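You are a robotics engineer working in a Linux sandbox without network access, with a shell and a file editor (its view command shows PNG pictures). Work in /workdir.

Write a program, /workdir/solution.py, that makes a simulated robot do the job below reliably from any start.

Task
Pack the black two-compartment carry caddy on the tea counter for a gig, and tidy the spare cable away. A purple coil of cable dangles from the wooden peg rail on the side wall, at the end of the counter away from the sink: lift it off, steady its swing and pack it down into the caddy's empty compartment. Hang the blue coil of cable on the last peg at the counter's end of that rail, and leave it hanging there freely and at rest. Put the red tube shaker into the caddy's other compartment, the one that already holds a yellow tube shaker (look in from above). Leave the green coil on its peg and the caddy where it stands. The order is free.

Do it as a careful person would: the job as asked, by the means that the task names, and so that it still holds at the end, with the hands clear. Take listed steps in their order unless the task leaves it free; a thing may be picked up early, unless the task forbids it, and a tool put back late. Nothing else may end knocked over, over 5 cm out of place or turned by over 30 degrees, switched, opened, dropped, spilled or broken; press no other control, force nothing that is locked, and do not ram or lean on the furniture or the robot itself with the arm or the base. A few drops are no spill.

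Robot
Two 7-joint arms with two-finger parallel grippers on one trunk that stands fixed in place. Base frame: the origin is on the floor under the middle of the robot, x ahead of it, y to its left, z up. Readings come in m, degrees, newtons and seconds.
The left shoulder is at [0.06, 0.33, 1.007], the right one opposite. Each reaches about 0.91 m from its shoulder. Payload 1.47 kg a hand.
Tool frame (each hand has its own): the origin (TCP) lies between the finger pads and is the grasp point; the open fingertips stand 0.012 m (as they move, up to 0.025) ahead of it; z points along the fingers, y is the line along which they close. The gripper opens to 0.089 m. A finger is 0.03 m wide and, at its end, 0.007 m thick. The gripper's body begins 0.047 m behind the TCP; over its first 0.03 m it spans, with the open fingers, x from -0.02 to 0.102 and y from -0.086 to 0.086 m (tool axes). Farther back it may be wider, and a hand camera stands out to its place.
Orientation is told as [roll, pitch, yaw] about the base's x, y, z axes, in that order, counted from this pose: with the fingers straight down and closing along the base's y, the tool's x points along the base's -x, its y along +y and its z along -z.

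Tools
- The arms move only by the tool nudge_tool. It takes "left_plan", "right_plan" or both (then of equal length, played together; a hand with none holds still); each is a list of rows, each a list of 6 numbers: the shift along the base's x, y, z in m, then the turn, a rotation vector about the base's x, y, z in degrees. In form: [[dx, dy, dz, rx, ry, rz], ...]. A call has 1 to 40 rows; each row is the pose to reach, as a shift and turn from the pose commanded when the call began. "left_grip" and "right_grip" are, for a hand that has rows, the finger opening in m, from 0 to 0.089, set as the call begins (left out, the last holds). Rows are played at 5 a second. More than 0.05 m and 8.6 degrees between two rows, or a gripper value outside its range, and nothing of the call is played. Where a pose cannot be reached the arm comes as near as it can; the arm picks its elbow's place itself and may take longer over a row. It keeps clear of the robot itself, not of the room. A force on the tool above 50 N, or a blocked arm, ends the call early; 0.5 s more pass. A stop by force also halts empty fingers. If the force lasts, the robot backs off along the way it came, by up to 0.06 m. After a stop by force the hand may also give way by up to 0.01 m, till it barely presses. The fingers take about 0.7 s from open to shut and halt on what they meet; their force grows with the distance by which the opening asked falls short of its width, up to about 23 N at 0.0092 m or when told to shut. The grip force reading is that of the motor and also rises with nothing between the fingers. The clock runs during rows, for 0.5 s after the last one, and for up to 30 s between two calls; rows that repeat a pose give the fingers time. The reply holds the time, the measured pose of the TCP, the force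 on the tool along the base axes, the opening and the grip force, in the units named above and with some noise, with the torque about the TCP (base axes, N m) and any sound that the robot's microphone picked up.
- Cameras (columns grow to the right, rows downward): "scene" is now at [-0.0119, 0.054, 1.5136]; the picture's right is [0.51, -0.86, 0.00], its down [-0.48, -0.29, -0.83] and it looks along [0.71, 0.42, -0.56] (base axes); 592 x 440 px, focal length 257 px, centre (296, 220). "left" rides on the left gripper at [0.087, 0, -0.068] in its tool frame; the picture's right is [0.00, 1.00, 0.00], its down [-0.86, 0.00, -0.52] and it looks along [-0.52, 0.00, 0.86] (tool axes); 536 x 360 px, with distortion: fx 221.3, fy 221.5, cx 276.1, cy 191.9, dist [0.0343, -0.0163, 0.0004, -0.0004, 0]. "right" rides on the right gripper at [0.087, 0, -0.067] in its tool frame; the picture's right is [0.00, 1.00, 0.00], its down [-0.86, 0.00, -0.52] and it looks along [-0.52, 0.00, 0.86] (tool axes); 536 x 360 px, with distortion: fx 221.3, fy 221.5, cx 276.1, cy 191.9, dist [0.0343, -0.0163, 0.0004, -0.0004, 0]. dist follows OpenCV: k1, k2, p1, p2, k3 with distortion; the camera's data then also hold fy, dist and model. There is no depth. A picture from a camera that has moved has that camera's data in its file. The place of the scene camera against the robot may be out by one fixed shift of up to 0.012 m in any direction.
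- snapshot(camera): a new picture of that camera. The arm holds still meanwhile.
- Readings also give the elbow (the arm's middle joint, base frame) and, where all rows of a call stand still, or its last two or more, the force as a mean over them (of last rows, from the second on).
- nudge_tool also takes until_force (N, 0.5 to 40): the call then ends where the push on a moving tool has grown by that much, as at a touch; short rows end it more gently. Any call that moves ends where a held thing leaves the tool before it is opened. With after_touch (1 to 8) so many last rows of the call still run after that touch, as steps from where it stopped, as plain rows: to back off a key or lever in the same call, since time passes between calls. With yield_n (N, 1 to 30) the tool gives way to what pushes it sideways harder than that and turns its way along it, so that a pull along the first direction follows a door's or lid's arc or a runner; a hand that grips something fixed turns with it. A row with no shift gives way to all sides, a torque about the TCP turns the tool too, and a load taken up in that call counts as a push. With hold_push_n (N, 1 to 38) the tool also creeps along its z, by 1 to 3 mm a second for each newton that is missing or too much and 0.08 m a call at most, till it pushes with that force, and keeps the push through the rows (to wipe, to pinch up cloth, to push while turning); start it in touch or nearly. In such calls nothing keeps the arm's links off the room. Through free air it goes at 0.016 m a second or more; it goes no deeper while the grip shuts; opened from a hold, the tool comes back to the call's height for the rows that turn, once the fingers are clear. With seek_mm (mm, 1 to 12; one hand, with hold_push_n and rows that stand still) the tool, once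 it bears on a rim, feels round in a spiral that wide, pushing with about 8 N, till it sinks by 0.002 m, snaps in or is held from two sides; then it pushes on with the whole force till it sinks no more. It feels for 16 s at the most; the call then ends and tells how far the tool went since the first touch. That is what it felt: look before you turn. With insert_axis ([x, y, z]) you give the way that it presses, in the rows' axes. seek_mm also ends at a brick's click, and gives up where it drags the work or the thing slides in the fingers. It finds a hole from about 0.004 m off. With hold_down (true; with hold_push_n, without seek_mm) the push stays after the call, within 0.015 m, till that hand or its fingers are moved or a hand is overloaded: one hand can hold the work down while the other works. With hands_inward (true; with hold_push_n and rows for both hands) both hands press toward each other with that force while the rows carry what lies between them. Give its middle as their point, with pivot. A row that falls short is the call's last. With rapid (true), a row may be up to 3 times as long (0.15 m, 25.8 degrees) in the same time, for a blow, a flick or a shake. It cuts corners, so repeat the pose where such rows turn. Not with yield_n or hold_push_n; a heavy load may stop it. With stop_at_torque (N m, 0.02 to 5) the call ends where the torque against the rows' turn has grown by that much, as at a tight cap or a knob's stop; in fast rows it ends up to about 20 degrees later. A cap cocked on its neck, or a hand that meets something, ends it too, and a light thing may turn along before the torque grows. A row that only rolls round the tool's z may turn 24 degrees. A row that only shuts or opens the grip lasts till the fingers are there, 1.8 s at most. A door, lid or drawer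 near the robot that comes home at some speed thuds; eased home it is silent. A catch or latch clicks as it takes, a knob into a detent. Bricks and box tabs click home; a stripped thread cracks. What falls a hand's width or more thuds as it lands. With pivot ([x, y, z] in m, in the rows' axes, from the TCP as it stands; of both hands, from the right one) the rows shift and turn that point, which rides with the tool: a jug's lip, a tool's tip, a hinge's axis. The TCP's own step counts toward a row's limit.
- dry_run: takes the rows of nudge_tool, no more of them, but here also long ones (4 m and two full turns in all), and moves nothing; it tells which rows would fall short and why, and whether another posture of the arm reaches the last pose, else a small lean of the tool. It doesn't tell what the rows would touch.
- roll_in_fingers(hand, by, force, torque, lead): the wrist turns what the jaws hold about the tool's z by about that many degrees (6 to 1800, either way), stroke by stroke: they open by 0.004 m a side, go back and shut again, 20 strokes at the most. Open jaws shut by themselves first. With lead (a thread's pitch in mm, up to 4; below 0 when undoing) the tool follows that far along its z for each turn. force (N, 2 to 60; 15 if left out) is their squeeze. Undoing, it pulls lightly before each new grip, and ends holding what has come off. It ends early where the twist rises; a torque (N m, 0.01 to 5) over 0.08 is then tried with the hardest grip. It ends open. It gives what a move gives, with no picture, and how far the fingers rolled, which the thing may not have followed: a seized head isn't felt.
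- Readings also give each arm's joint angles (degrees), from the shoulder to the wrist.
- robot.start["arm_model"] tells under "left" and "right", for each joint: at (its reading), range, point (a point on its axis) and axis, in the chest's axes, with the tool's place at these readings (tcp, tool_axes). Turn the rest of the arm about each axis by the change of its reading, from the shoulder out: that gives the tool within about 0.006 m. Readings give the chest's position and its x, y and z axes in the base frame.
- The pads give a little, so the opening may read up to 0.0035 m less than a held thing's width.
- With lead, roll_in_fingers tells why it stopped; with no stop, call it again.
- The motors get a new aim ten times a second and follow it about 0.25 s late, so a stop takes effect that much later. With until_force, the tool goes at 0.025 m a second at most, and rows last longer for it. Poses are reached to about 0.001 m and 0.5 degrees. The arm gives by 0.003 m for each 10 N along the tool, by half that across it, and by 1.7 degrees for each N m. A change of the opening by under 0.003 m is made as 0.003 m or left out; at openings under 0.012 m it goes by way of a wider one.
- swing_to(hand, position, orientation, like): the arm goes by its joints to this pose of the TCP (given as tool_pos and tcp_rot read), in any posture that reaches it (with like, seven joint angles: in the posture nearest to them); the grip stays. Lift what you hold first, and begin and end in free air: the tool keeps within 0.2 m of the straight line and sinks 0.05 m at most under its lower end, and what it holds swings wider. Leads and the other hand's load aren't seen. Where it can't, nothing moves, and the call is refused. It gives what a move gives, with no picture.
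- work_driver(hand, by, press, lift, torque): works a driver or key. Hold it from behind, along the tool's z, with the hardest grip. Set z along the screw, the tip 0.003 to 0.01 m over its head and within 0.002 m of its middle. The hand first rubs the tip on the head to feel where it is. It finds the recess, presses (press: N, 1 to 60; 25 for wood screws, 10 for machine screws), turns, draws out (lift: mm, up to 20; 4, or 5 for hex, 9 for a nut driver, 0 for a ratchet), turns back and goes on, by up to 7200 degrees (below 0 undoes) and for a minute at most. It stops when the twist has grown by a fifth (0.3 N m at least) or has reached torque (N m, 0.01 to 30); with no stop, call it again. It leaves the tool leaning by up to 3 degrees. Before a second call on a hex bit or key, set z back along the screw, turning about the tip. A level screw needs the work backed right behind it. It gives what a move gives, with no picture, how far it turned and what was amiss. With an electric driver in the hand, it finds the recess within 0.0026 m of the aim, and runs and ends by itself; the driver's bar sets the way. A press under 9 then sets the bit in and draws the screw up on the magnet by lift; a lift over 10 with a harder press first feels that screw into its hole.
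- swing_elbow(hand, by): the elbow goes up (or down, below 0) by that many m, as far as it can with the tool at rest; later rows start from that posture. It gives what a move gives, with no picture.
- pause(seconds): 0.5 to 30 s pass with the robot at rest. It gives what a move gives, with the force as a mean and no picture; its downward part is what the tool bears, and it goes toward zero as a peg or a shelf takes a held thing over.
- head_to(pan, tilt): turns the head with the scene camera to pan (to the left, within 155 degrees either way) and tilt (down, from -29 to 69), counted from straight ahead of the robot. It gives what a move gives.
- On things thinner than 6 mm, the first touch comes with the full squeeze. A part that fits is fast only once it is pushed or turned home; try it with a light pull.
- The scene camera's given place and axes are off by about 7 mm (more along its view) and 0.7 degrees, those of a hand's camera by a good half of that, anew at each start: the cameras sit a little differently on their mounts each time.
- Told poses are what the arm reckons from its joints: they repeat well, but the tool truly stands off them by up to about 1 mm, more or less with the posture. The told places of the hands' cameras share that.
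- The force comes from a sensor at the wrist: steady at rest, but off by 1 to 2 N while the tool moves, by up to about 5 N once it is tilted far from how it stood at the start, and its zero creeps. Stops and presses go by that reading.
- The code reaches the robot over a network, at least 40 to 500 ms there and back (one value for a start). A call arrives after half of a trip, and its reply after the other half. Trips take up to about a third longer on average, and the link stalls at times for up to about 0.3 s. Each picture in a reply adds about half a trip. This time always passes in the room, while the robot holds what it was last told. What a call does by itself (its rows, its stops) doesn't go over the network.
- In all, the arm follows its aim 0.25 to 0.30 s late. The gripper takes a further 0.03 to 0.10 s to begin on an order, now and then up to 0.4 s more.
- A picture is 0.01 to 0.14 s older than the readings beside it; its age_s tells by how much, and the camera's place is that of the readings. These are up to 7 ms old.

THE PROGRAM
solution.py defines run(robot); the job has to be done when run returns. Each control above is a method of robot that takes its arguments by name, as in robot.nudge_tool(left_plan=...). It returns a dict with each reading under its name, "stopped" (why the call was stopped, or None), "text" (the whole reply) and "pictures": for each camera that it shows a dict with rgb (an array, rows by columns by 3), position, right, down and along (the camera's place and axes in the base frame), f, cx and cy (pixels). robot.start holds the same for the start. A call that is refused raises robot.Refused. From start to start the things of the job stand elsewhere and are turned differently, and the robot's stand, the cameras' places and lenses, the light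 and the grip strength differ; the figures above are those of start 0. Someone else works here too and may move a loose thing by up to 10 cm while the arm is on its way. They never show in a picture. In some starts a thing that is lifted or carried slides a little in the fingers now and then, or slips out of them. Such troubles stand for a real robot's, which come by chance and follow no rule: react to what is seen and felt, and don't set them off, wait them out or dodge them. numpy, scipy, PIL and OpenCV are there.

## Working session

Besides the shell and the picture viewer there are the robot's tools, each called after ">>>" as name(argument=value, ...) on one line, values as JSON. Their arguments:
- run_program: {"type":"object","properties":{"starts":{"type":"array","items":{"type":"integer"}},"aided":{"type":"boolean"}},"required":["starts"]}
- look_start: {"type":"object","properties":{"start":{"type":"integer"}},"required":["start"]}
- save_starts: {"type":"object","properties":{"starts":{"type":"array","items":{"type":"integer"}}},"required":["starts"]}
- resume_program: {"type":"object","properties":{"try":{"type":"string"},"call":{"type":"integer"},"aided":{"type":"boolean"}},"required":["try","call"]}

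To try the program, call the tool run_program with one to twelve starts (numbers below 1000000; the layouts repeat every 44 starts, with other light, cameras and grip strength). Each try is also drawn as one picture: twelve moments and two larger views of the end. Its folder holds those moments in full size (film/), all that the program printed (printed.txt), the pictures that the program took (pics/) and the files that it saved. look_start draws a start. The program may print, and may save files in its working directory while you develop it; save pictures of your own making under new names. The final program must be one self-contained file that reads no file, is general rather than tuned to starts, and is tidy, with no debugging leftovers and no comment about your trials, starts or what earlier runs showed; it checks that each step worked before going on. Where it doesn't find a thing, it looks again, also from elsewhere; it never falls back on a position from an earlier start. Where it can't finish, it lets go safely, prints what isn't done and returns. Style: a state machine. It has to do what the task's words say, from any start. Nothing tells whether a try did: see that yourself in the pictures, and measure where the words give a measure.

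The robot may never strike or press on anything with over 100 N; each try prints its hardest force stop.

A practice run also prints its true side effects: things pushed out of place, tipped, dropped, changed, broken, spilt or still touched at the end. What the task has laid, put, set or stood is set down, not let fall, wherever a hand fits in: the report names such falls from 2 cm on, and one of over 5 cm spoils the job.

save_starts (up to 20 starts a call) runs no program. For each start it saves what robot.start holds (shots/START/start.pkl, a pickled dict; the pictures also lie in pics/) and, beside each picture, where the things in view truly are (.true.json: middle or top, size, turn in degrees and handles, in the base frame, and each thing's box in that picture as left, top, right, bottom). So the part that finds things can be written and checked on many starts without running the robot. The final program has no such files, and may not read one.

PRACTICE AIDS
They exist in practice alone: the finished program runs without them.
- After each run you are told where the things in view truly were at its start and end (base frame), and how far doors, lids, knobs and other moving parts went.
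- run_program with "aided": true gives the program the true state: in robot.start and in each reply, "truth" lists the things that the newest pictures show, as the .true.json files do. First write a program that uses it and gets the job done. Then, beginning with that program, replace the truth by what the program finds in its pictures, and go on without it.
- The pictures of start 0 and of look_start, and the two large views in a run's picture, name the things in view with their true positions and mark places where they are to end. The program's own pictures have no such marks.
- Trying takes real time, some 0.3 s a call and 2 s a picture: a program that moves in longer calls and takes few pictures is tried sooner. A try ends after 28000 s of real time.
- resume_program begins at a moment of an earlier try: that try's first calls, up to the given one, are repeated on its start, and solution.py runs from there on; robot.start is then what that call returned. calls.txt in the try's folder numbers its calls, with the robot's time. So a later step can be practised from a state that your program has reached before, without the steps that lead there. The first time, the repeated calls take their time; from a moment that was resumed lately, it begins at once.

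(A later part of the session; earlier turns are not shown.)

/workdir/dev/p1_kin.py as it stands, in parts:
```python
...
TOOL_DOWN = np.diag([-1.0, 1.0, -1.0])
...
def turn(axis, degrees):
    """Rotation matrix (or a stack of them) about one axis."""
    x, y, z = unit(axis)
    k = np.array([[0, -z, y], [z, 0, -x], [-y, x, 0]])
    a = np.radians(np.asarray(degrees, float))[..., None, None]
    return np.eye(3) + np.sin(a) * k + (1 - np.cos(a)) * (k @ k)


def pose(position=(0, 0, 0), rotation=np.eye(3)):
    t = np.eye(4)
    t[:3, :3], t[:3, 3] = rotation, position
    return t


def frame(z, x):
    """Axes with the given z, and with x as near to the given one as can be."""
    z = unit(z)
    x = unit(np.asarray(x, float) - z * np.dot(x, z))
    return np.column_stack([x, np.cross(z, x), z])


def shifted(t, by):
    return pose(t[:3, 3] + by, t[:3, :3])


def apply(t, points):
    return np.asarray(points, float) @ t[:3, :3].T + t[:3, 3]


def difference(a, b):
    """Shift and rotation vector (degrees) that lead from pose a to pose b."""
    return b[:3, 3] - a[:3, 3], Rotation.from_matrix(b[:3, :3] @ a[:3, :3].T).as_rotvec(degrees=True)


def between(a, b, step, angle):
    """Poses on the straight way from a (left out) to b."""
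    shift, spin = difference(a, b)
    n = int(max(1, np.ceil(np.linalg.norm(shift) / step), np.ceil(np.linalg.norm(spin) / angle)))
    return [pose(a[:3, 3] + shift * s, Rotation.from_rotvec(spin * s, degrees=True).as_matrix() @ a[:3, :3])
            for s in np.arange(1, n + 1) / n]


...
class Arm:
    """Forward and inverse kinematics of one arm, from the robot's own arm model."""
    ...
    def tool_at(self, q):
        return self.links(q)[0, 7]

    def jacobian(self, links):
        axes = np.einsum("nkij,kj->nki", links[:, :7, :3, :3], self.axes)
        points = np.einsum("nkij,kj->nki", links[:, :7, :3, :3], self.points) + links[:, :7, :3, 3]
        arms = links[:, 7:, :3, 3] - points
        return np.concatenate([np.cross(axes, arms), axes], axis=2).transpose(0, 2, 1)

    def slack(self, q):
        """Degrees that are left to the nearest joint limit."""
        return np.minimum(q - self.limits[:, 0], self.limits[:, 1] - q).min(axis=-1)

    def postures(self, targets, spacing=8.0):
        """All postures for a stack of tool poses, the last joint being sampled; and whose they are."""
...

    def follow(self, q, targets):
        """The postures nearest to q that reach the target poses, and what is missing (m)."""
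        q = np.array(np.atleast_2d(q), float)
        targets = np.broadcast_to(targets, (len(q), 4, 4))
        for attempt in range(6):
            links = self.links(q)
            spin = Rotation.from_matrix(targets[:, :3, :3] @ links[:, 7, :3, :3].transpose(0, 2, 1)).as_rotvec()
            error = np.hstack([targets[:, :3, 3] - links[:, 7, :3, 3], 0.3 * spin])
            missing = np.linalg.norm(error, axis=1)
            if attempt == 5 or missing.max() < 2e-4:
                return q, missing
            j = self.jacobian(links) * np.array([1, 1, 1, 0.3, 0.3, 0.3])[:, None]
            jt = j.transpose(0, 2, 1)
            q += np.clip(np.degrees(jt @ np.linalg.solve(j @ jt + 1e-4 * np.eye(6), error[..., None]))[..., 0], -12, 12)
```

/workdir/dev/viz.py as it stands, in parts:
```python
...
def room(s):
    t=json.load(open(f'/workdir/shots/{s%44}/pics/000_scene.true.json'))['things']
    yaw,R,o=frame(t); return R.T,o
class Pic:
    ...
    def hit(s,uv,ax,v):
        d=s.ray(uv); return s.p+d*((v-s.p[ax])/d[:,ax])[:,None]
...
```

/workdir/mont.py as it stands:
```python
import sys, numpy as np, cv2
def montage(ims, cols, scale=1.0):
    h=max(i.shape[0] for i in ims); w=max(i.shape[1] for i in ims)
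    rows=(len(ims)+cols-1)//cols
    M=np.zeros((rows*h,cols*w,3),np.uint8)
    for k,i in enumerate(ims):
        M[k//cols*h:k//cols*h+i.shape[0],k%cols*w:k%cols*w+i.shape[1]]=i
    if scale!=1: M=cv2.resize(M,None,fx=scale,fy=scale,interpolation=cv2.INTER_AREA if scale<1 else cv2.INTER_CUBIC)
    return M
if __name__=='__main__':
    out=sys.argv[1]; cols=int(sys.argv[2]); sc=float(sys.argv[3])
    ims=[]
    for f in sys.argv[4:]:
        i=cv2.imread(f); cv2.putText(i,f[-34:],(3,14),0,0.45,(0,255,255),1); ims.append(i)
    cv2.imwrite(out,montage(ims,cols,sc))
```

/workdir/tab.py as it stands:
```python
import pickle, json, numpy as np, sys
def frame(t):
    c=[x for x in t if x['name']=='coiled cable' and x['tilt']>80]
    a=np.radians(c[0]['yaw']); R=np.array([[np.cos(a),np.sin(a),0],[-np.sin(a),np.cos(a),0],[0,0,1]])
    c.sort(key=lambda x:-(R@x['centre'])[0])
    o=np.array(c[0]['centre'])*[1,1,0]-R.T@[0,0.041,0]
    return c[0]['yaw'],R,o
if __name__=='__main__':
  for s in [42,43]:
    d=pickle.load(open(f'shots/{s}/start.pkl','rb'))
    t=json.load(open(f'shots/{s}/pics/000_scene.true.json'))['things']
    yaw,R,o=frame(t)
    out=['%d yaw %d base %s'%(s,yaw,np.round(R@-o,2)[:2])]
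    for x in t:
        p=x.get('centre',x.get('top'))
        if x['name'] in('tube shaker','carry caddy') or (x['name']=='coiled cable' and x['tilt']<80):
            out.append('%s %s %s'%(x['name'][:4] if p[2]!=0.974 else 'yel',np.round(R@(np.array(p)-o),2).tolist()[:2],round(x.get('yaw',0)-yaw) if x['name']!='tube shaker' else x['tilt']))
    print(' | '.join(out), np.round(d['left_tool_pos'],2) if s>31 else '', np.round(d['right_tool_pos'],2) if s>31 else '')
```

```bash
cd /workdir/dev; cat > t3.py <<'E'
from viz import *
D='/workdir/runs/006_start9/pics/'
R,o=room(9)
a=Pic(D+'033_left.png',9); b=Pic(D+'017_right.png',9)
def base(p): return np.round(R@p+o,3)
print('mast foot',base(a.hit([((1313-1066)/.9,(1450-1188)/.9)],2,0.745)[0]),base(b.hit([((1500-1066)/.9,(518-396)/.9)],2,0.745)[0]))
print('plate',[base(b.hit([((u-1066)/.9,(v-396)/.9)],2,0.74)[0]) for u,v in((1412,398),(1378,580),(1490,572),(1445,637))])
E
python3 t3.py
cat > p2_plan.py <<'E'


# --------------------------------------------------------------- clearance

# Balls that wrap the right arm (link, x, y, z, radius) with all joints at zero; the left one mirrors it.
ARM_BALLS = np.array([
    [0, 0, 0, -0.2, 0.06], [0, 0, 0, -0.1, 0.06], [0, 0, 0, 0, 0.06],
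    [1, 0, 0.082, 0, 0.055], [1, 0, 0.082, 0.06, 0.05], [1, 0, 0.078, 0.115, 0.05], [1, 0, 0, 0.115, 0.056],
    [2, 0.005, 0, 0.18, 0.05], [2, 0.03, 0, 0.24, 0.048], [2, 0.0525, 0, 0.293, 0.05],
    [3, 0.0525, -0.08, 0.293, 0.05], [3, 0.015, -0.085, 0.335, 0.045], [3, -0.025, -0.075, 0.38, 0.048],
    [3, -0.025, 0, 0.38, 0.052], [3, -0.025, 0, 0.44, 0.046],
    [4, -0.025, 0, 0.49, 0.044], [4, -0.025, -0.045, 0.53, 0.04], [4, -0.025, -0.07, 0.58, 0.036],
    [4, -0.025, -0.065, 0.6355, 0.042],
    [5, -0.025, 0, 0.6355, 0.043], [5, -0.095, 0, 0.635, 0.048], [5, -0.1, 0, 0.69, 0.044]])
MAX_OPENING = 0.089
STRETCHED = 33.0            # the elbow's angle below which the arm is too near to straight
ARM_ROOM = 0.015            # least distance from the arm's links to anything
ARM_COMFORT = 0.05
HAND_ROOM = 0.018           # least distance from the hand and its load to anything, on the way


def fingertip(opening):
    """How far the fingertips stand ahead of the grasp point."""
    return 0.012 + 0.013 * (1 - (opening / MAX_OPENING) ** 2)


def hand_balls(opening, tips=True):
    """Balls (x, y, z, radius) that wrap the gripper and its camera, in the tool's frame."""
    tip, half = fingertip(opening), opening / 2
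    balls = [[0, 0, -0.16, 0.04], [0.087, 0, -0.078, 0.022], [0.055, 0, -0.1, 0.014],
             [-0.036, 0, -0.097, 0.024], [0, 0, -0.067, 0.021]]
    for s in (1, -1):
        balls += [[0, s * 0.044, -0.16, 0.014], [0, s * 0.017, -0.125, 0.036], [0, s * 0.024, -0.095, 0.029],
                  [0, s * 0.032, -0.067, 0.021], [0, s * (half + 0.029), tip - 0.074, 0.015],
                  [0, s * (half + 0.014), tip - 0.052, 0.015]]
        balls += [[x, s * (half + 0.004), tip - back, 0.007]
                  for x in (-0.009, 0.009) for back in ((0.006, 0.02, 0.034) if tips else (0.034,))]
    return np.array(balls)


def carried(tools, balls):
    """Centres of balls that ride on a stack of poses."""
    return balls[:, :3] @ tools[:, :3, :3].transpose(0, 2, 1) + tools[:, None, :3, 3]


def box(place, low, high, rounding=0.0):
    """An obstacle: the box between two corners in the frame place, with rounded upright edges."""
    low, high = np.array(low, float), np.array(high, float)
    return place @ pose((low + high) / 2), (high - low) / 2, rounding


class Obstacles:
    def __init__(self, boxes, balls=()):
        self.boxes = boxes
        self.balls = np.array(balls, np.float32).reshape(-1, 4)

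    def gap(self, centres, radii, enough=0.08):
        """Least free distance of each set of balls; centres is sets x balls x 3."""
        if not len(centres):
            return np.zeros(0)
        points = np.ascontiguousarray(centres.reshape(-1, 3).T, np.float32)
        low, high = points.min(axis=1), points.max(axis=1)
        reach = enough + radii.max()
        distance = np.full(points.shape[1], reach, np.float32)
        for place, half, rounding in self.boxes:
            extent = np.abs(place[:3, :3]) @ half + reach
            if (place[:3, 3] - extent > high).any() or (place[:3, 3] + extent < low).any():
                continue
            inward = place[:3, :3].T
            d = np.abs(inward.astype(np.float32) @ points - (inward @ place[:3, 3:]).astype(np.float32))
            d -= (half - [rounding, rounding, 0]).astype(np.float32)[:, None]
            a, b = np.maximum(d[0], 0), np.maximum(d[1], 0)
            side = np.sqrt(a * a + b * b) + np.minimum(np.maximum(d[0], d[1]), 0) - np.float32(rounding)
            a, b = np.maximum(side, 0), np.maximum(d[2], 0)
            np.minimum(distance, np.sqrt(a * a + b * b) + np.minimum(np.maximum(side, d[2]), 0), out=distance)
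        for ball in self.balls:
            if (ball[:3] - ball[3] - reach < high).all() and (ball[:3] + ball[3] + reach > low).all():
                d = points - ball[:3, None]
                np.minimum(distance, np.sqrt(d[0] * d[0] + d[1] * d[1] + d[2] * d[2]) - ball[3], out=distance)
        return np.minimum((distance.reshape(len(centres), -1) - radii).min(axis=1), enough)

    def gap_along(self, ways, balls):
        """Least free distance of balls that ride along each way (a stack of equally many poses)."""
        ways = np.asarray(ways)
        tools = np.concatenate([ways[:, :1]] + [blend(ways[:, i], ways[:, i + 1], 0.015, 6)
                                                for i in range(ways.shape[1] - 1)], axis=1)
        return self.gap(carried(tools.reshape(-1, 4, 4), balls), balls[:, 3]).reshape(len(ways), -1).min(axis=1)


def blend(starts, ends, step, angle):
    """Equally many poses on each of the straight ways from starts (left out) to ends."""
    shift = ends[:, :3, 3] - starts[:, :3, 3]
    spin = Rotation.from_matrix(ends[:, :3, :3] @ starts[:, :3, :3].transpose(0, 2, 1)).as_rotvec()
    n = int(np.ceil(max(np.linalg.norm(shift, axis=1).max() / step,
                        np.degrees(np.linalg.norm(spin, axis=1).max()) / angle, 1)))
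    share = (np.arange(1, n + 1) / n)[None, :, None]
    out = np.tile(np.eye(4), (len(starts), n, 1, 1))
    turns = Rotation.from_rotvec((spin[:, None] * share).reshape(-1, 3)).as_matrix().reshape(len(starts), n, 3, 3)
    out[:, :, :3, :3] = turns @ starts[:, None, :3, :3]
    out[:, :, :3, 3] = starts[:, None, :3, 3] + shift[:, None] * share
    return out


def arm_centres(arm, links):
    index = ARM_BALLS[:, 0].astype(int)
    local = ARM_BALLS[:, 1:4] * [1, arm.side, 1]
    return np.einsum("nkij,kj->nki", links[:, index, :3, :3], local) + links[:, index, :3, 3]


# ---------------------------------------------------------------- planning

class Planner:
    """Finds moves of one arm that keep clear of the room.

    The robot follows a straight move of the tool with the least motion of its joints, and it can swing
    its elbow up or down in between. Both are played through here before they are asked for.
    """

    def __init__(self, arm, obstacles, hand):
        self.arm, self.obstacles, self.hand = arm, obstacles, hand
        self.random = np.random.default_rng(0)

    def ease(self, links, q):
        """How freely the arm stands, in m: the least of its distances and of its joints' reserves."""
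        centres, radii = arm_centres(self.arm, links), ARM_BALLS[:, 4]
        ease = np.minimum(self.obstacles.gap(centres[:, 3:], radii[3:]), 0.003 * (self.arm.slack(q) - 3))
        ease = np.minimum(ease, ARM_ROOM + 0.002 * (q[:, 3] - STRETCHED))
        coarse = self.hand[self.hand[:, 3] > 0.01]
        outer = np.concatenate([centres[:, 17:], carried(links[:, 7], coarse)], axis=1)
        reach = radii[:10, None] + np.concatenate([radii[17:], coarse[:, 3]])
        own = (np.linalg.norm(centres[:, :10, None] - outer[:, None], axis=3) - reach).min(axis=(1, 2))
        fore = (np.linalg.norm(centres[:, 13:18, None] - outer[:, None, 5:], axis=3)
                - radii[13:18, None] - coarse[:, 3]).min(axis=(1, 2))
        return np.minimum(ease, np.minimum(own - 0.012, fore))

    def glide(self, q, ends, with_hand):
        """Plays straight moves through: the postures at their ends, the arm's ease and the hand's gap."""
        tools = blend(self.arm.links(q)[:, 7], ends, 0.03, 6)
        trail, lost = [], np.zeros(len(q), bool)
        for i in range(tools.shape[1]):
            after, missing = self.arm.follow(q, tools[:, i], 2)
            lost |= (missing > 0.002) | (np.abs(after - q).max(axis=1) > 16)
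            q = after
            trail.append(q)
        ease, gap = np.full(len(q), -1.0), np.full(len(q), 1.0)
        trail = np.stack(trail, axis=1)
        lost |= (self.arm.slack(trail).min(axis=1) < 6) | (trail[:, :, 3].min(axis=1) < STRETCHED - 3)
        if not lost.all():
            trail = trail[~lost].reshape(-1, 7)
            links = self.arm.links(trail)
            ease[~lost] = self.ease(links, trail).reshape(-1, tools.shape[1]).min(axis=1)
            if with_hand:
                gaps = self.obstacles.gap(carried(links[:, 7], self.hand), self.hand[:, 3])
                gap[~lost] = gaps.reshape(-1, tools.shape[1]).min(axis=1)
        return q, ease, gap

    def swivel(self, q, wanted):
        """Plays a swing of the elbow towards the wanted postures through: postures, rise and ease."""
        first, links = q, self.arm.links(q)
        tools, heights = links[:, 7], self.arm.elbow(links)[:, 2]
        ease, going, sense = np.full(len(q), 1.0), np.ones(len(q), bool), None
        for _ in range(16):
            free = np.linalg.svd(self.arm.jacobian(links))[2][:, -1]
            due = np.sum(free * (wanted - q), axis=1)
            after = self.arm.follow(q + 6 * np.sign(due)[:, None] * free, tools, 1)[0]
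            next_links = self.arm.links(after)
            rise = self.arm.elbow(next_links)[:, 2] - self.arm.elbow(links)[:, 2]
            sense = np.sign(rise) if sense is None else sense
            going &= (np.abs(due) > 5) & (rise * sense > 0.002) & (self.arm.slack(after) > 8)
            if not going.any():
                break
            q = np.where(going[:, None], after, q)
            links = np.where(going[:, None, None, None], next_links, links)
            ease[going] = np.minimum(ease[going], self.ease(links[going], q[going]))
        rise = self.arm.elbow(links)[:, 2] - heights
        worth = np.abs(rise) > 0.012
        return np.where(worth[:, None], q, first), np.where(worth, rise, 0), np.where(worth, ease, 1.0)

    def through(self, q, ways):
        """The arm's ease along each way, begun in posture q at its first pose."""
        ease = self.ease(self.arm.links(q), q)
        for i in range(1, ways.shape[1]):
            q, part, _ = self.glide(q, ways[:, i], False)
            ease = np.minimum(ease, part)
        return ease

    def entries(self, ways, costs, most=240):
        """Postures from which the arm can run through the ways: postures, whose they are, and their costs."""
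        q, owner = self.arm.postures(ways[:, 0])
        keep = q[:, 3] > STRETCHED
        q, owner = q[keep], owner[keep]
        for i in range(1, ways.shape[1]):
            keep = np.isin(owner, self.arm.postures(ways[:, i], 12.0)[1])
            q, owner = q[keep], owner[keep]
        if len(q):
            ease = self.ease(self.arm.links(q), q)
            rank = costs[owner] + discomfort(ease) + 0.5 * self.random.random(len(q))
            keep = [i for i in np.argsort(rank)[:most] if ease[i] > ARM_ROOM]
            q, owner = q[keep], owner[keep]
        if not len(q):
            return q, owner, np.zeros(0)
        ease = self.through(q, ways[owner])
        keep = ease > ARM_ROOM
        return q[keep], owner[keep], (costs[owner] + discomfort(ease))[keep]

    def route(self, q0, ways, costs, rounds=7, width=70):
        """Steps that lead from posture q0 to the start of one of the ways, and which way that is."""
        goals, owner, price = self.entries(ways, costs, 500)
        if not len(goals):
            return None
        links0 = self.arm.links(q0)
        need_ease = min(ARM_ROOM, self.ease(links0, q0[None])[0] - 0.002)
        need_gap = min(HAND_ROOM, self.obstacles.gap(carried(links0[:, 7], self.hand), self.hand[:, 3])[0] - 0.002)
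        price = price + np.linalg.norm(goals - q0, axis=1) / 200
        best = None
        for attempt in range(rounds):
            pick = np.argmin(price + self.random.gumbel(0, 0.15 + 0.08 * attempt, (width, len(goals))) * -1, axis=1)
            found = self.shoot(q0, goals[pick], ways[owner[pick]], 1 + (attempt + 1) // 3 + attempt // 5,
                               0.5 + 0.2 * attempt, need_ease, need_gap)
            for cost, i, steps in found:
                cost += costs[owner[pick[i]]]
                if best is None or cost < best[0]:
                    best = cost, steps, owner[pick[i]]
            if best is not None and (attempt >= 2 or best[0] < price.min() + 0.5):
                break
        return best and best[1:]

    def shoot(self, q0, goals, ways, stops, spread, need_ease, need_gap):
        """Plays random routes to the goals through; gives (cost, which, steps) for those that keep clear."""
        n = len(goals)
        q, here = np.tile(q0, (n, 1)), self.arm.tool_at(q0)
        alive, cost = np.arange(n), np.zeros(n)
        least, least_gap, steps = np.full(n, 1.0), np.full(n, 1.0), [[] for _ in range(n)]
        scale = spread * self.random.random((n, 1))
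        for leg in range(stops + 2):
            share = min(leg / (stops + 1) + (0.3 if leg == 0 else 0), 1)
            wanted = q0 + (goals[alive] - q0) * share + self.random.normal(0, 25, q.shape) * scale[alive] * (share < 1)
            if leg:
                ends = ways[alive, 0]
                if leg <= stops:
                    ends = self.arm.links(wanted)[:, 7]
                    line = here[:3, 3] + (ways[alive, 0, :3, 3] - here[:3, 3]) * share
                    mix = self.random.random((len(q), 1)) ** 2
                    ends[:, :3, 3] = (line + mix * (ends[:, :3, 3] - line)
                                      + scale[alive] * self.random.normal(0.04 * Z, 0.1, line.shape))
                shift = np.linalg.norm(ends[:, :3, 3] - self.arm.links(q)[:, 7, :3, 3], axis=1)
                after, ease, gap = self.glide(q, ends, True)
                cost[alive] += shift + np.linalg.norm(after - q, axis=1) / 400
                least[alive], least_gap[alive] = np.minimum(least[alive], ease), np.minimum(least_gap[alive], gap)
                for i, end in zip(alive, ends):
                    steps[i].append(end)
                keep = (ease > need_ease) & (gap > need_gap)
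                q, alive, wanted = after[keep], alive[keep], wanted[keep]
                if not len(q):
                    return []
            swung, rise, ease = self.swivel(q, np.where(self.random.random((len(q), 1)) < 0.6, wanted, q))
            use = (rise != 0) & (ease > need_ease)
            q = np.where(use[:, None], swung, q)
            cost[alive] += 0.12 * use
            least[alive] = np.minimum(least[alive], np.where(use, ease, 1.0))
            for i, by in zip(alive[use], rise[use]):
                steps[i].append(float(by))
        ease = self.through(q, ways[alive])
        cost[alive] += discomfort(ease) + 0.7 * discomfort(least[alive]) + 0.5 * discomfort(least_gap[alive])
        return [(cost[i], i, steps[i]) for i in alive[ease > ARM_ROOM]]

    def holds(self, q, steps, way):
        """Whether the tool steps of a route, up to the next swing of the elbow, keep clear from posture q."""
        q = q[None]
        links = self.arm.links(q)
        need_ease = min(0.7 * ARM_ROOM, self.ease(links, q)[0] - 0.004)
        need_gap = min(0.7 * HAND_ROOM, self.obstacles.gap(carried(links[:, 7], self.hand), self.hand[:, 3])[0] - 0.004)
        for step in steps:
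            if isinstance(step, float):
                return True
            q, ease, gap = self.glide(q, step[None], True)
            if ease[0] < need_ease or gap[0] < need_gap:
                return False
        return self.through(q, way[None])[0] > 0.6 * ARM_ROOM


def discomfort(distance):
    return 1.5 * (1 - np.clip(distance / ARM_COMFORT, 0, 1)) ** 2
E
python3 - <<'E'
s=open('/workdir/dev/p1_kin.py').read()
s=s.replace("def follow(self, q, targets):","def follow(self, q, targets, tries=5):").replace("for attempt in range(6):","for attempt in range(tries + 1):").replace("attempt == 5 or","attempt == tries or")
s=s.replace('''    def jacobian(self''','''    def elbow(self, links):
        return links[:, 3, :3, :3] @ self.points[3] + links[:, 3, :3, 3]

    def jacobian(self''')
open('/workdir/dev/p1_kin.py','w').write(s)
E
python3 - <<'E'
import json,sys,numpy as np
sys.path.insert(0,'/workdir')
from tab import frame
for s in range(44):
    if s==41: continue
    t=json.load(open(f'/workdir/shots/{s}/pics/000_scene.true.json'))['things']
    yaw,R,o=frame(t)
    k=[(x['name'],np.round(R@(np.array(x['centre'])-o),3).tolist()) for x in t if x['name'].startswith(('kettle','coffee machine pod'))]
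    if k: print(s,k,end='; ')
E
```

```text
mast foot [-0.068  0.006  0.745] [-0.106 -0.005  0.745]
plate [array([ 0.183, -0.25 ,  0.74 ]), array([0.178, 0.194, 0.74 ]), array([-0.16 ,  0.165,  0.74 ]), array([-0.12 ,  0.458,  0.74 ])]
3 [('coffee machine pod lever', [0.415, -0.395, 1.145])]; 4 [('coffee machine pod lever', [0.446, -0.326, 1.145])]; 7 [('coffee machine pod lever', [0.416, -0.406, 1.145])]; 13 [('coffee machine pod lever', [0.451, -0.325, 1.145])]; 16 [('coffee machine pod lever', [0.416, -0.31, 1.145])]; 18 [('coffee machine pod lever', [0.448, -0.326, 1.145])]; 19 [('coffee machine pod lever', [0.415, -0.414, 1.145])]; 28 [('coffee machine pod lever', [0.416, -0.396, 1.145])]; 29 [('coffee machine pod lever', [0.416, -0.4, 1.145])]; 31 [('coffee machine pod lever', [0.415, -0.277, 1.145]), ('kettle lid', [0.529, -0.022, 1.125]), ('kettle switch', [0.431, -0.074, 0.948]), ('kettle', [0.528, -0.05, 1.024]), ('kettle base', [0.528, -0.019, 0.921])]; 39 [('coffee machine pod lever', [0.415, -0.274, 1.145])]; 43 [('coffee machine pod lever', [0.451, -0.325, 1.145])]; 
```

```bash
cd /workdir/dev; cat > p3_world.py <<'E'


# ------------------------------------------------------ shapes of the things

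# The room's frame lies on the floor under the last peg: x towards the counter's back, y towards the side wall.
COUNTER_TOP, COUNTER_FRONT, COUNTER_END, BACK_WALL = 0.91, 0.108, -1.75, 0.73
SIDE_WALL, RAIL_FACE = 0.072, 0.053
RAIL_X, RAIL_Z = (-0.59, 0.13), (1.305, 1.445)
PEG_PITCH, PEG_RADIUS = 0.23, 0.01
PEG_ROOT, PEG_TIP = np.array([0, RAIL_FACE, 1.365]), np.array([0, -0.048, 1.383])
SHELF_FRONT, SHELF_LOW = 0.55, 1.395

COIL_RADIUS, COIL_HALF_WIDTH, COIL_HALF_THICK = 0.087, 0.008, 0.011
SHAKER_RADIUS, SHAKER_HALF = 0.022, 0.06

# The caddy's frame lies on the counter under its middle: y along the divider, x towards the yellow shaker.
CADDY_RIM, CADDY_FOOT = np.array([0.13, 0.18]), np.array([0.114, 0.164])
CADDY_HEIGHT, CADDY_FLOOR, CADDY_CORNER = 0.118, 0.004, 0.03
DIVIDER_HEIGHT, DIVIDER_FLAT = 0.21, 0.11

# The coffee machine's frame lies on the counter under the middle of its front.
MACHINE_SIZE = np.array([0.33, 0.13, 0.225])
KETTLE_RADIUS, KETTLE_HEIGHT = 0.085, 0.24


def furniture(room):
    boxes = [box(room, [-2, SIDE_WALL, 0], [1, 0.3, 2.5]),
             box(room, [BACK_WALL, -2.5, 0], [1, 0.3, 2.5]),
             box(room, [COUNTER_FRONT, COUNTER_END, 0], [BACK_WALL, SIDE_WALL, COUNTER_TOP]),
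             box(room, [COUNTER_FRONT - 0.02, COUNTER_END, 0], [BACK_WALL, SIDE_WALL, COUNTER_TOP - 0.06]),
             box(room, [SHELF_FRONT, COUNTER_END, SHELF_LOW - 0.02], [BACK_WALL, SIDE_WALL, 2.2]),
             box(room, [0.5, COUNTER_END, COUNTER_TOP], [BACK_WALL, SIDE_WALL, COUNTER_TOP + 0.12]),
             box(room, [0.35, COUNTER_END, COUNTER_TOP], [BACK_WALL, -0.9, COUNTER_TOP + 0.4]),
             box(room, [0.28, SIDE_WALL - 0.025, 1.41], [0.55, SIDE_WALL, 1.8]),
             box(room, [RAIL_X[0], RAIL_FACE, RAIL_Z[0]], [RAIL_X[1], SIDE_WALL, RAIL_Z[1]]),
             box(room @ pose([-2 * PEG_PITCH, 0, 0]), [-0.105, 0.02, 1.19], [0.105, SIDE_WALL, 1.41])]
    for k in range(3):
        place = room @ pose(PEG_ROOT - k * PEG_PITCH * X, frame(PEG_TIP - PEG_ROOT, X))
        boxes.append(box(place, [-PEG_RADIUS, -PEG_RADIUS, 0], [PEG_RADIUS, PEG_RADIUS, 0.103], PEG_RADIUS))
    return boxes


def trunk(chest):
    return [box(chest, [-0.18, -0.47, -0.33], [0.19, 0.47, -0.265]),
            box(chest, [-0.125, -0.035, -0.3], [-0.055, 0.035, 0.5], 0.035),
            box(chest, [-0.17, -0.1, 0.42], [0.03, 0.1, 0.6], 0.1)]


def caddy_boxes(caddy):
    boxes = [box(caddy, [-0.004, -CADDY_RIM[1], 0], [0.004, CADDY_RIM[1], CADDY_HEIGHT]),
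             box(caddy, [-0.005, -DIVIDER_FLAT, 0], [0.005, DIVIDER_FLAT, DIVIDER_HEIGHT])]
    for s in (1, -1):
        for out, along, k in ((s * X, Y, 0), (s * Y, X, 1)):
            rise = (CADDY_RIM[k] - CADDY_FOOT[k]) * out + CADDY_HEIGHT * Z
            wall = caddy @ pose((CADDY_FOOT[k] - 0.003) * out, frame(rise, along))
            half = CADDY_RIM[1 - k] - 0.008
            boxes.append(box(wall, [-half, -0.003, 0], [half, 0.003, np.linalg.norm(rise)]))
        slope = s * (DIVIDER_FLAT - CADDY_RIM[1]) * Y + (DIVIDER_HEIGHT - CADDY_HEIGHT) * Z
        edge = caddy @ pose(s * CADDY_RIM[1] * Y + CADDY_HEIGHT * Z, frame(slope, s * X))
        boxes.append(box(edge, [-0.005, -0.06, 0], [0.005, 0, np.linalg.norm(slope)]))
    return boxes


def shaker_box(shaker):
    size = np.array([SHAKER_RADIUS, SHAKER_RADIUS, SHAKER_HALF])
    return box(shaker, -size, size, SHAKER_RADIUS)


def coil_balls(coil):
    points = apply(coil, turn(Z, np.arange(0, 360, 18)) @ (COIL_RADIUS * X))
    return np.column_stack([points, np.full(len(points), 0.014)])


def shaker_balls(shaker):
    points = apply(shaker, np.outer(np.linspace(-1, 1, 4) * (SHAKER_HALF - 0.018), Z))
    return np.column_stack([points, np.full(len(points), SHAKER_RADIUS + 0.001)])


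# ------------------------------------------------------- grasps and landings

# A grasp is the tool's pose in the frame of a thing. Coils and shakers are round, so any spin about their z will do.
# A way is a short row of tool poses: where it begins in free air, where the fingers work, and how it leaves.
COIL_OPENING, SHAKER_OPENING = 0.05, 0.08
SPINS = np.arange(0.0, 360.0, 15.0)


def coil_grasp(tilt, flip, lead):
    """One finger inside the coil and one outside; the tips pass its middle plane by lead."""
    z = turn(X, -tilt) @ Z
    rotation = frame(z, flip * np.cross(X, z))
    corner = fingertip(2 * COIL_HALF_WIDTH) * z[2] + 0.015 * abs(z[1])
    return pose(COIL_RADIUS * X + (lead - corner) * Z, rotation)


def shaker_grasp(tilt, flip, below_top=0.016):
    z = turn(Y, -tilt) @ -Z
    return pose((SHAKER_HALF - below_top) * Z, frame(z, flip * np.cross(Y, z)))


def spun(thing, grasp, spins=SPINS):
    return np.array([thing @ pose(rotation=r) @ grasp for r in turn(Z, spins)])


def moved(tools, by=(0, 0, 0), back=0.0):
    out = tools.copy()
    out[:, :3, 3] += np.asarray(by) - back * tools[:, :3, 2]
    return out


def tightness(gap, wanted=0.02):
    return 2.5 * (1 - np.clip(gap / wanted, 0, 1)) ** 2


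class Choices:
    """Ways with their costs, and for each the pose that the thing has where the fingers work."""

    def __init__(self, parts):
        parts = [(w[ok], np.broadcast_to(c, len(w))[ok], np.broadcast_to(t, (len(w), 4, 4))[ok]) for w, c, t, ok in parts]
        self.ways, self.costs, self.things = (np.concatenate(p) for p in zip(*parts))

    def cheapest(self, n):
        ok = np.isin(np.arange(len(self.costs)), np.argsort(self.costs)[:n])
        return Choices([(self.ways, self.costs, self.things, ok)])

    def __len__(self):
        return len(self.costs)


def unhooking(obstacles, room, coil, grasp):
    """Ways to take a hanging coil: in along the fingers, up off the peg, and out past its tip."""
    tools = spun(coil, grasp)
    out = -room[:3, 1]
    clear = (coil[:3, 3] - apply(room, PEG_TIP)) @ -out + 0.05
    ways = np.stack([moved(tools, back=0.09), tools, moved(tools, 0.03 * Z + 0.012 * out),
                     moved(tools, 0.055 * Z + clear * out)], axis=1)
    gap = obstacles.gap_along(ways, hand_balls(COIL_OPENING, tips=False))
    tips = obstacles.gap_along(ways[:, :2], hand_balls(COIL_OPENING))
    height = (tools[:, 2, 3] - coil[2, 3]) / COIL_RADIUS
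    cost = tightness(gap) + tightness(tips, 0.01) + 0.5 * np.maximum(-height - 0.3, 0)
    return Choices([(ways, cost, coil, (gap > 0.006) & (tips > -0.001) & (height < 0.8))])


def lifting(obstacles, thing, grasp, opening, load):
    """Ways to take a thing up from the counter."""
    tools = spun(thing, grasp)
    hand = hand_balls(opening)
    load = np.column_stack([apply(np.linalg.inv(grasp), load[:, :3]), load[:, 3]])
    parts = []
    level = tools[:, :3, 2] * [1, 1, 0]
    for start, lift in ((moved(tools, back=0.08), moved(tools, 0.07 * Z)),
                        (moved(tools, 0.05 * Z, back=0.05), moved(tools, 0.07 * Z - 0.03 * level))):
        ways = np.stack([start, tools, lift], axis=1)
        gap = np.minimum(obstacles.gap_along(ways, hand), obstacles.gap_along(ways[:, :1], hand) - HAND_ROOM + 0.004)
        free = obstacles.gap_along(ways[:, 2:], load) - np.minimum(obstacles.gap_along(ways[:, 1:2], load), 0.02)
        parts.append((ways, tightness(gap, 0.025) + tightness(free + 0.02), thing, gap > 0.003))
    return Choices(parts)


def hanging(obstacles, room, grasp):
    """Ways to hang a held coil: over the peg's tip, down onto the peg, and back along the fingers."""
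    seat = PEG_ROOT + 0.33 * (PEG_TIP - PEG_ROOT)
    coil = room @ pose(seat + (PEG_RADIUS + COIL_HALF_WIDTH - COIL_RADIUS) * Z, frame(Y, Z))
    tools, out = spun(coil, grasp), -room[:3, 1]
    ways = np.stack([moved(tools, 0.05 * Z + 0.115 * out), moved(tools, 0.03 * Z), tools, moved(tools, back=0.08)], axis=1)
    gap = obstacles.gap_along(ways, hand_balls(COIL_OPENING))
    height = (tools[:, 2, 3] - coil[2, 3]) / COIL_RADIUS
    return Choices([(ways, tightness(gap) + 0.5 * np.maximum(-height, 0), coil, (gap > 0.006) & (height < 0.8))])


def packing(obstacles, caddy, grasp):
    """Ways to stand a held coil in the empty compartment, leaning as it will rest."""
    parts = []
    for foot, top, cost in ((0.083, 0.042, 0.0), (0.075, 0.058, 0.2), (0.04, 0.075, 0.6), (0.034, 0.115, 0.8)):
        up = np.array([foot - top, 0, np.sqrt((2 * COIL_RADIUS) ** 2 - (foot - top) ** 2)])
        for along in (0.0, 0.035, -0.035):
            middle = np.array([-foot, along, CADDY_FLOOR + COIL_HALF_WIDTH + 0.002]) + up / 2
            for facing in (1, -1):
                coil = caddy @ pose(middle, frame(facing * np.cross(Y, up), up))
                tools = spun(coil, grasp)
                tools = tools[tools[:, 2, 3] > coil[2, 3] + 0.01]
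                ways = np.stack([moved(tools, 0.15 * Z), tools, moved(tools, 0.01 * Z, back=0.06)], axis=1)
                gap = obstacles.gap_along(ways, hand_balls(0.04))
                low = 1 - (tools[:, 2, 3] - coil[2, 3]) / COIL_RADIUS
                parts.append((ways, cost + 4 * abs(along) + tightness(gap) + 0.5 * low, coil, gap > 0.005))
    return Choices(parts)


def standing(obstacles, spots, costs, grasp, rise):
    """Ways to stand a held shaker on one of the spots, coming down from rise above it."""
    parts = []
    hand = hand_balls(2 * SHAKER_RADIUS + 0.022)
    for spot, cost in zip(spots, costs):
        shaker = pose(spot + SHAKER_HALF * Z)
        tools = spun(shaker, grasp)
        ways = np.stack([moved(tools, rise * Z), tools, moved(tools, 0.035 * Z, back=0.03)], axis=1)
        gap = obstacles.gap_along(ways, hand)
        parts.append((ways, cost + tightness(gap), shaker, gap > 0.005))
    return Choices(parts)
E
cat > e4.py <<'E'

import time,pickle
def run(robot):
    s=robot.start; last=[s]; log=[]
    def call(n,**k):
        r=getattr(robot,n)(**k); log.append((n,k,r))
        if 'left_tool_pos' in r: last[0]=r
        return r
    t=s['truth']; c=[x for x in t if x['name']=='coiled cable' and x['tilt']>80]
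    Rr=turn(Z,c[0]['yaw']); c.sort(key=lambda x:-(Rr.T@x['centre'])[0]); room=pose(np.array(c[0]['centre'])*[1,1,0]-Rr@[0,0.041,0],Rr)
    chest=pose(s['chest position'],np.array(s['chest axes']).T)
    A={h:Arm(h,s['arm_model'][h],chest) for h in('left','right')}
    h='left' if c[0]['yaw']==0 else 'right'; o='right' if h=='left' else 'left'; arm=A[h]
    purple=room@pose([0,0.041,1.30],frame(Y,Z))
    b=[x for x in t if x['name']=='coiled cable' and x['tilt']<80][0]; blue=pose(b['centre'],frame(-Z,X))
    red=pose([x for x in t if x['name']=='tube shaker' and x['centre'][2]==0.97][0]['centre'])
    cd=[x for x in t if x['name']=='carry caddy'][0]; caddy=pose(np.array(cd['centre'])*[1,1,0]+0.91*Z,Rr)
    yellow=caddy@pose([0.084,-0.134,0.064])
    T={'purple':purple,'blue':blue,'red':red}
    def obst(skip,counter=True):
        B=furniture(room)+trunk(chest)+caddy_boxes(caddy)+[shaker_box(yellow),box(room,[0.345,-0.345,0.91],[0.7,-0.22,1.16]),box(room,[0.44,-0.11,0.91],[0.62,0.07,1.15],0.09)]
        if not counter: B.pop(2)
        if skip!='red': B.append(shaker_box(T['red']))
        L=A[o].links(last[0][o+'_joint angles']); hb=hand_balls(0.089)
        balls=[np.c_[arm_centres(A[o],L)[0],ARM_BALLS[:,4]+0.02],np.c_[carried(L[:,7],hb)[0],hb[:,3]+0.02]]
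        balls+=[coil_balls(T[k]) for k in('purple','blue') if k!=skip]
        return Obstacles(B,np.concatenate(balls))
    def tool(): return pose(last[0][h+'_tool_pos'],Rotation.from_euler('xyz',last[0][h+'_tcp_rot'],degrees=True).as_matrix()@TOOL_DOWN)
    def q(): return np.array(last[0][h+'_joint angles'])
    def move(target,step=0.03,grip=None,**k):
        sh,sp=difference(tool(),target); n=int(min(40,max(2,np.ceil(np.linalg.norm(sh)/step),np.ceil(np.linalg.norm(sp)/step/170))))
        u=np.arange(1,n+1)/n; u=u*u*(3-2*u) if 'until_force' not in k else u
        k[h+'_plan']=[list(map(float,np.r_[sh,sp]*x)) for x in u]
        if grip is not None: k[h+'_grip']=grip
        r=call('nudge_tool',**k); d=difference(tool(),target)
        print('  mv err %.4f %.1f'%(np.linalg.norm(d[0]),np.linalg.norm(d[1])),r['stopped'],'F',r[h+'_ft_force'],'op',r[h+'_opening'],r[h+'_grasp_force'],'t',r['t'],[k for k in r if k not in s and 'allow' not in k])
    def grip(w):
        r=call('nudge_tool',**{h+'_plan':[[0]*6]*4,h+'_grip':w}); print('  grip',r[h+'_opening'],r[h+'_grasp_force'],r[h+'_ft_force'],r['stopped'])
    def travel(ch,ob,hand):
        P=Planner(arm,ob,hand)
        for _ in range(6):
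            t0=time.time(); f=P.route(q(),ch.ways,ch.costs); print('route',time.time()-t0,f and [x if isinstance(x,float) else 'T' for x in f[0]])
            steps,i=f
            while steps:
                st=steps.pop(0)
                if isinstance(st,float): call('swing_elbow',hand=h,by=st+0.003*np.sign(st))
                else:
                    pq=P.glide(q()[None],st[None],False)[0][0]; move(st); print('   pred',np.round(pq-q()))
                if not P.holds(q(),steps,ch.ways[i]): break
            else: return ch.ways[i],ch.things[i]
    def best(types,pick,place,skip):
        P=Planner(arm,obst(skip),hand_balls(0.05)); out=[]; t0=time.time()
        for ty in types:
            a=pick(ty); 
            if not len(a): continue
            ca=P.entries(a.ways,a.costs,40)[2]
            if not len(ca): continue
            b=place(ty).cheapest(80)
            if not len(b): continue
            cb=P.entries(b.ways,b.costs,40)[2]
            if len(cb): out.append((round(ca.min()+cb.min(),2),ty,round(ca.min(),2)))
        out.sort(); print(time.time()-t0,out); return out[0][1]
    def look(): 
        r=call('pause',seconds=1); print('  F',r[h+'_ft_force'],r[h+'_torque']); call('snapshot',camera=h); call('snapshot',camera='scene'); print([(x['centre'],x['tilt']) for x in log[-1][2]['truth'] if x['name'] in('coiled cable','tube shaker')])
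    def load(G,balls): return np.r_[hand_balls(0.03),balls(np.linalg.inv(G))]
    types=[(a,f) for a in(-45,-30,-15,0,15,30,45) for f in(1,-1)]
    ob=obst('purple'); ty=best(types,lambda ty:unhooking(ob,room,purple,coil_grasp(*ty,0.02)),lambda ty:packing(ob,caddy,coil_grasp(*ty,0.02)),'purple'); G=coil_grasp(*ty,0.02)
    grip(0.05); w,_=travel(unhooking(ob,room,purple,G),obst(None),hand_balls(0.05)); look()
    move(w[1],0.01,until_force=5); look(); grip(0.0); move(w[2],0.01); move(w[3],0.02); look()
    w,th=travel(packing(ob,caddy,G).cheapest(120),ob,load(G,coil_balls)); look()
    move(shifted(w[1],0.02*Z),0.02); move(shifted(w[1],-0.01*Z),0.005,until_force=3); look(); grip(0.04); move(w[2],0.01); look(); T['purple']=th
    ob=obst('blue'); oc=obst('blue',False); lb=coil_balls(np.eye(4))
    ty=best(types,lambda ty:lifting(oc,blue,coil_grasp(*ty,0.009),0.05,lb),lambda ty:hanging(ob,room,coil_grasp(*ty,0.009)),'blue'); G=coil_grasp(*ty,0.009)
    grip(0.05); w,_=travel(lifting(oc,blue,G,0.05,lb),obst(None),hand_balls(0.05)); look()
    move(w[1],0.01,until_force=5); grip(0.0); move(w[2],0.01); look()
    w,th=travel(hanging(ob,room,G),ob,load(G,coil_balls)); look()
    move(w[1],0.02); move(shifted(w[2],-0.01*Z),0.005,until_force=2); look(); grip(0.05); move(w[3],0.01); look(); T['blue']=th
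    pickle.dump((s,log),open('log.pkl','wb'))
E
cat p1_kin.py p2_plan.py p3_world.py e4.py > ../solution.py
```

```text
(no output)
```

>>> run_program(starts=[0], aided=true)

```text
start 0: the program crashed; ended at 0 s after 0 calls; force stops 0; side effects: none; picture: runs/008_start0/film.png
truly, at the start (base frame, m): coiled cable middle [0.37, 0.546, 1.297], turned 0.0 degrees; coiled cable middle [0.58, 0.401, 0.921], turned 180.0 degrees; right cable peg top [0.37, 0.505, 1.374], turned 0.0 degrees; tube shaker middle [0.737, 0.42, 0.97], turned 24.0 degrees; carry caddy middle [0.583, 0.091, 1.015], turned 90.0 degrees
truly, at the end (base frame, m): coiled cable middle [0.37, 0.546, 1.297], turned 0.0 degrees; coiled cable middle [0.58, 0.401, 0.921], turned 180.0 degrees; right cable peg top [0.37, 0.505, 1.374], turned 0.0 degrees; tube shaker middle [0.737, 0.42, 0.97], turned 24.0 degrees; carry caddy middle [0.583, 0.091, 1.015], turned 90.0 degrees
Traceback (most recent call last):
  File "solution.py", line 716, in run
    ob=obst('purple'); ty=best(types,lambda ty:unhooking(ob,room,purple,coil_grasp(*ty,0.02)),lambda ty:packing(ob,caddy,coil_grasp(*ty,0.02)),'purple'); G=coil_grasp(*ty,0.02)
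                          ~~~~^^^^^^^^^^^^^^^^^^^^^^^^^^^^^^^^^^^^^^^^^^^^^^^^^^^^^^^^^^^^^^^^^^^^^^^^^^^^^^^^^^^^^^^^^^^^^^^^^^^^^^^^^^^^^^^^^^^^^^^^^^
  File "solution.py", line 705, in best
    ca=P.entries(a.ways,a.costs,40)[2]
       ~~~~~~~~~^^^^^^^^^^^^^^^^^^^
  File "solution.py", line 364, in entries
    ease = self.ease(self.arm.links(q), q)
  File "solution.py", line 293, in ease
    centres, radii = arm_centres(self.arm, links), ARM_BALLS[:, 4]
                     ~~~~~~~~~~~^^^^^^^^^^^^^^^^^
  File "solution.py", line 275, in arm_centres
    return np.einsum("nkij,kj->nki", links[:, index, :3, :3], local) + links[:, index, :3, 3]
           ~~~~~~~~~~~~~~~~~~~~~~~~~~~~~~~~~~~~~~~~~~~~~~~~~~~~~~~~~~^~~~~~~~~~~~~~~~~~~~~~~~
ValueError: operands could not be broadcast together with shapes (461,22,3) (22,461,3)
```

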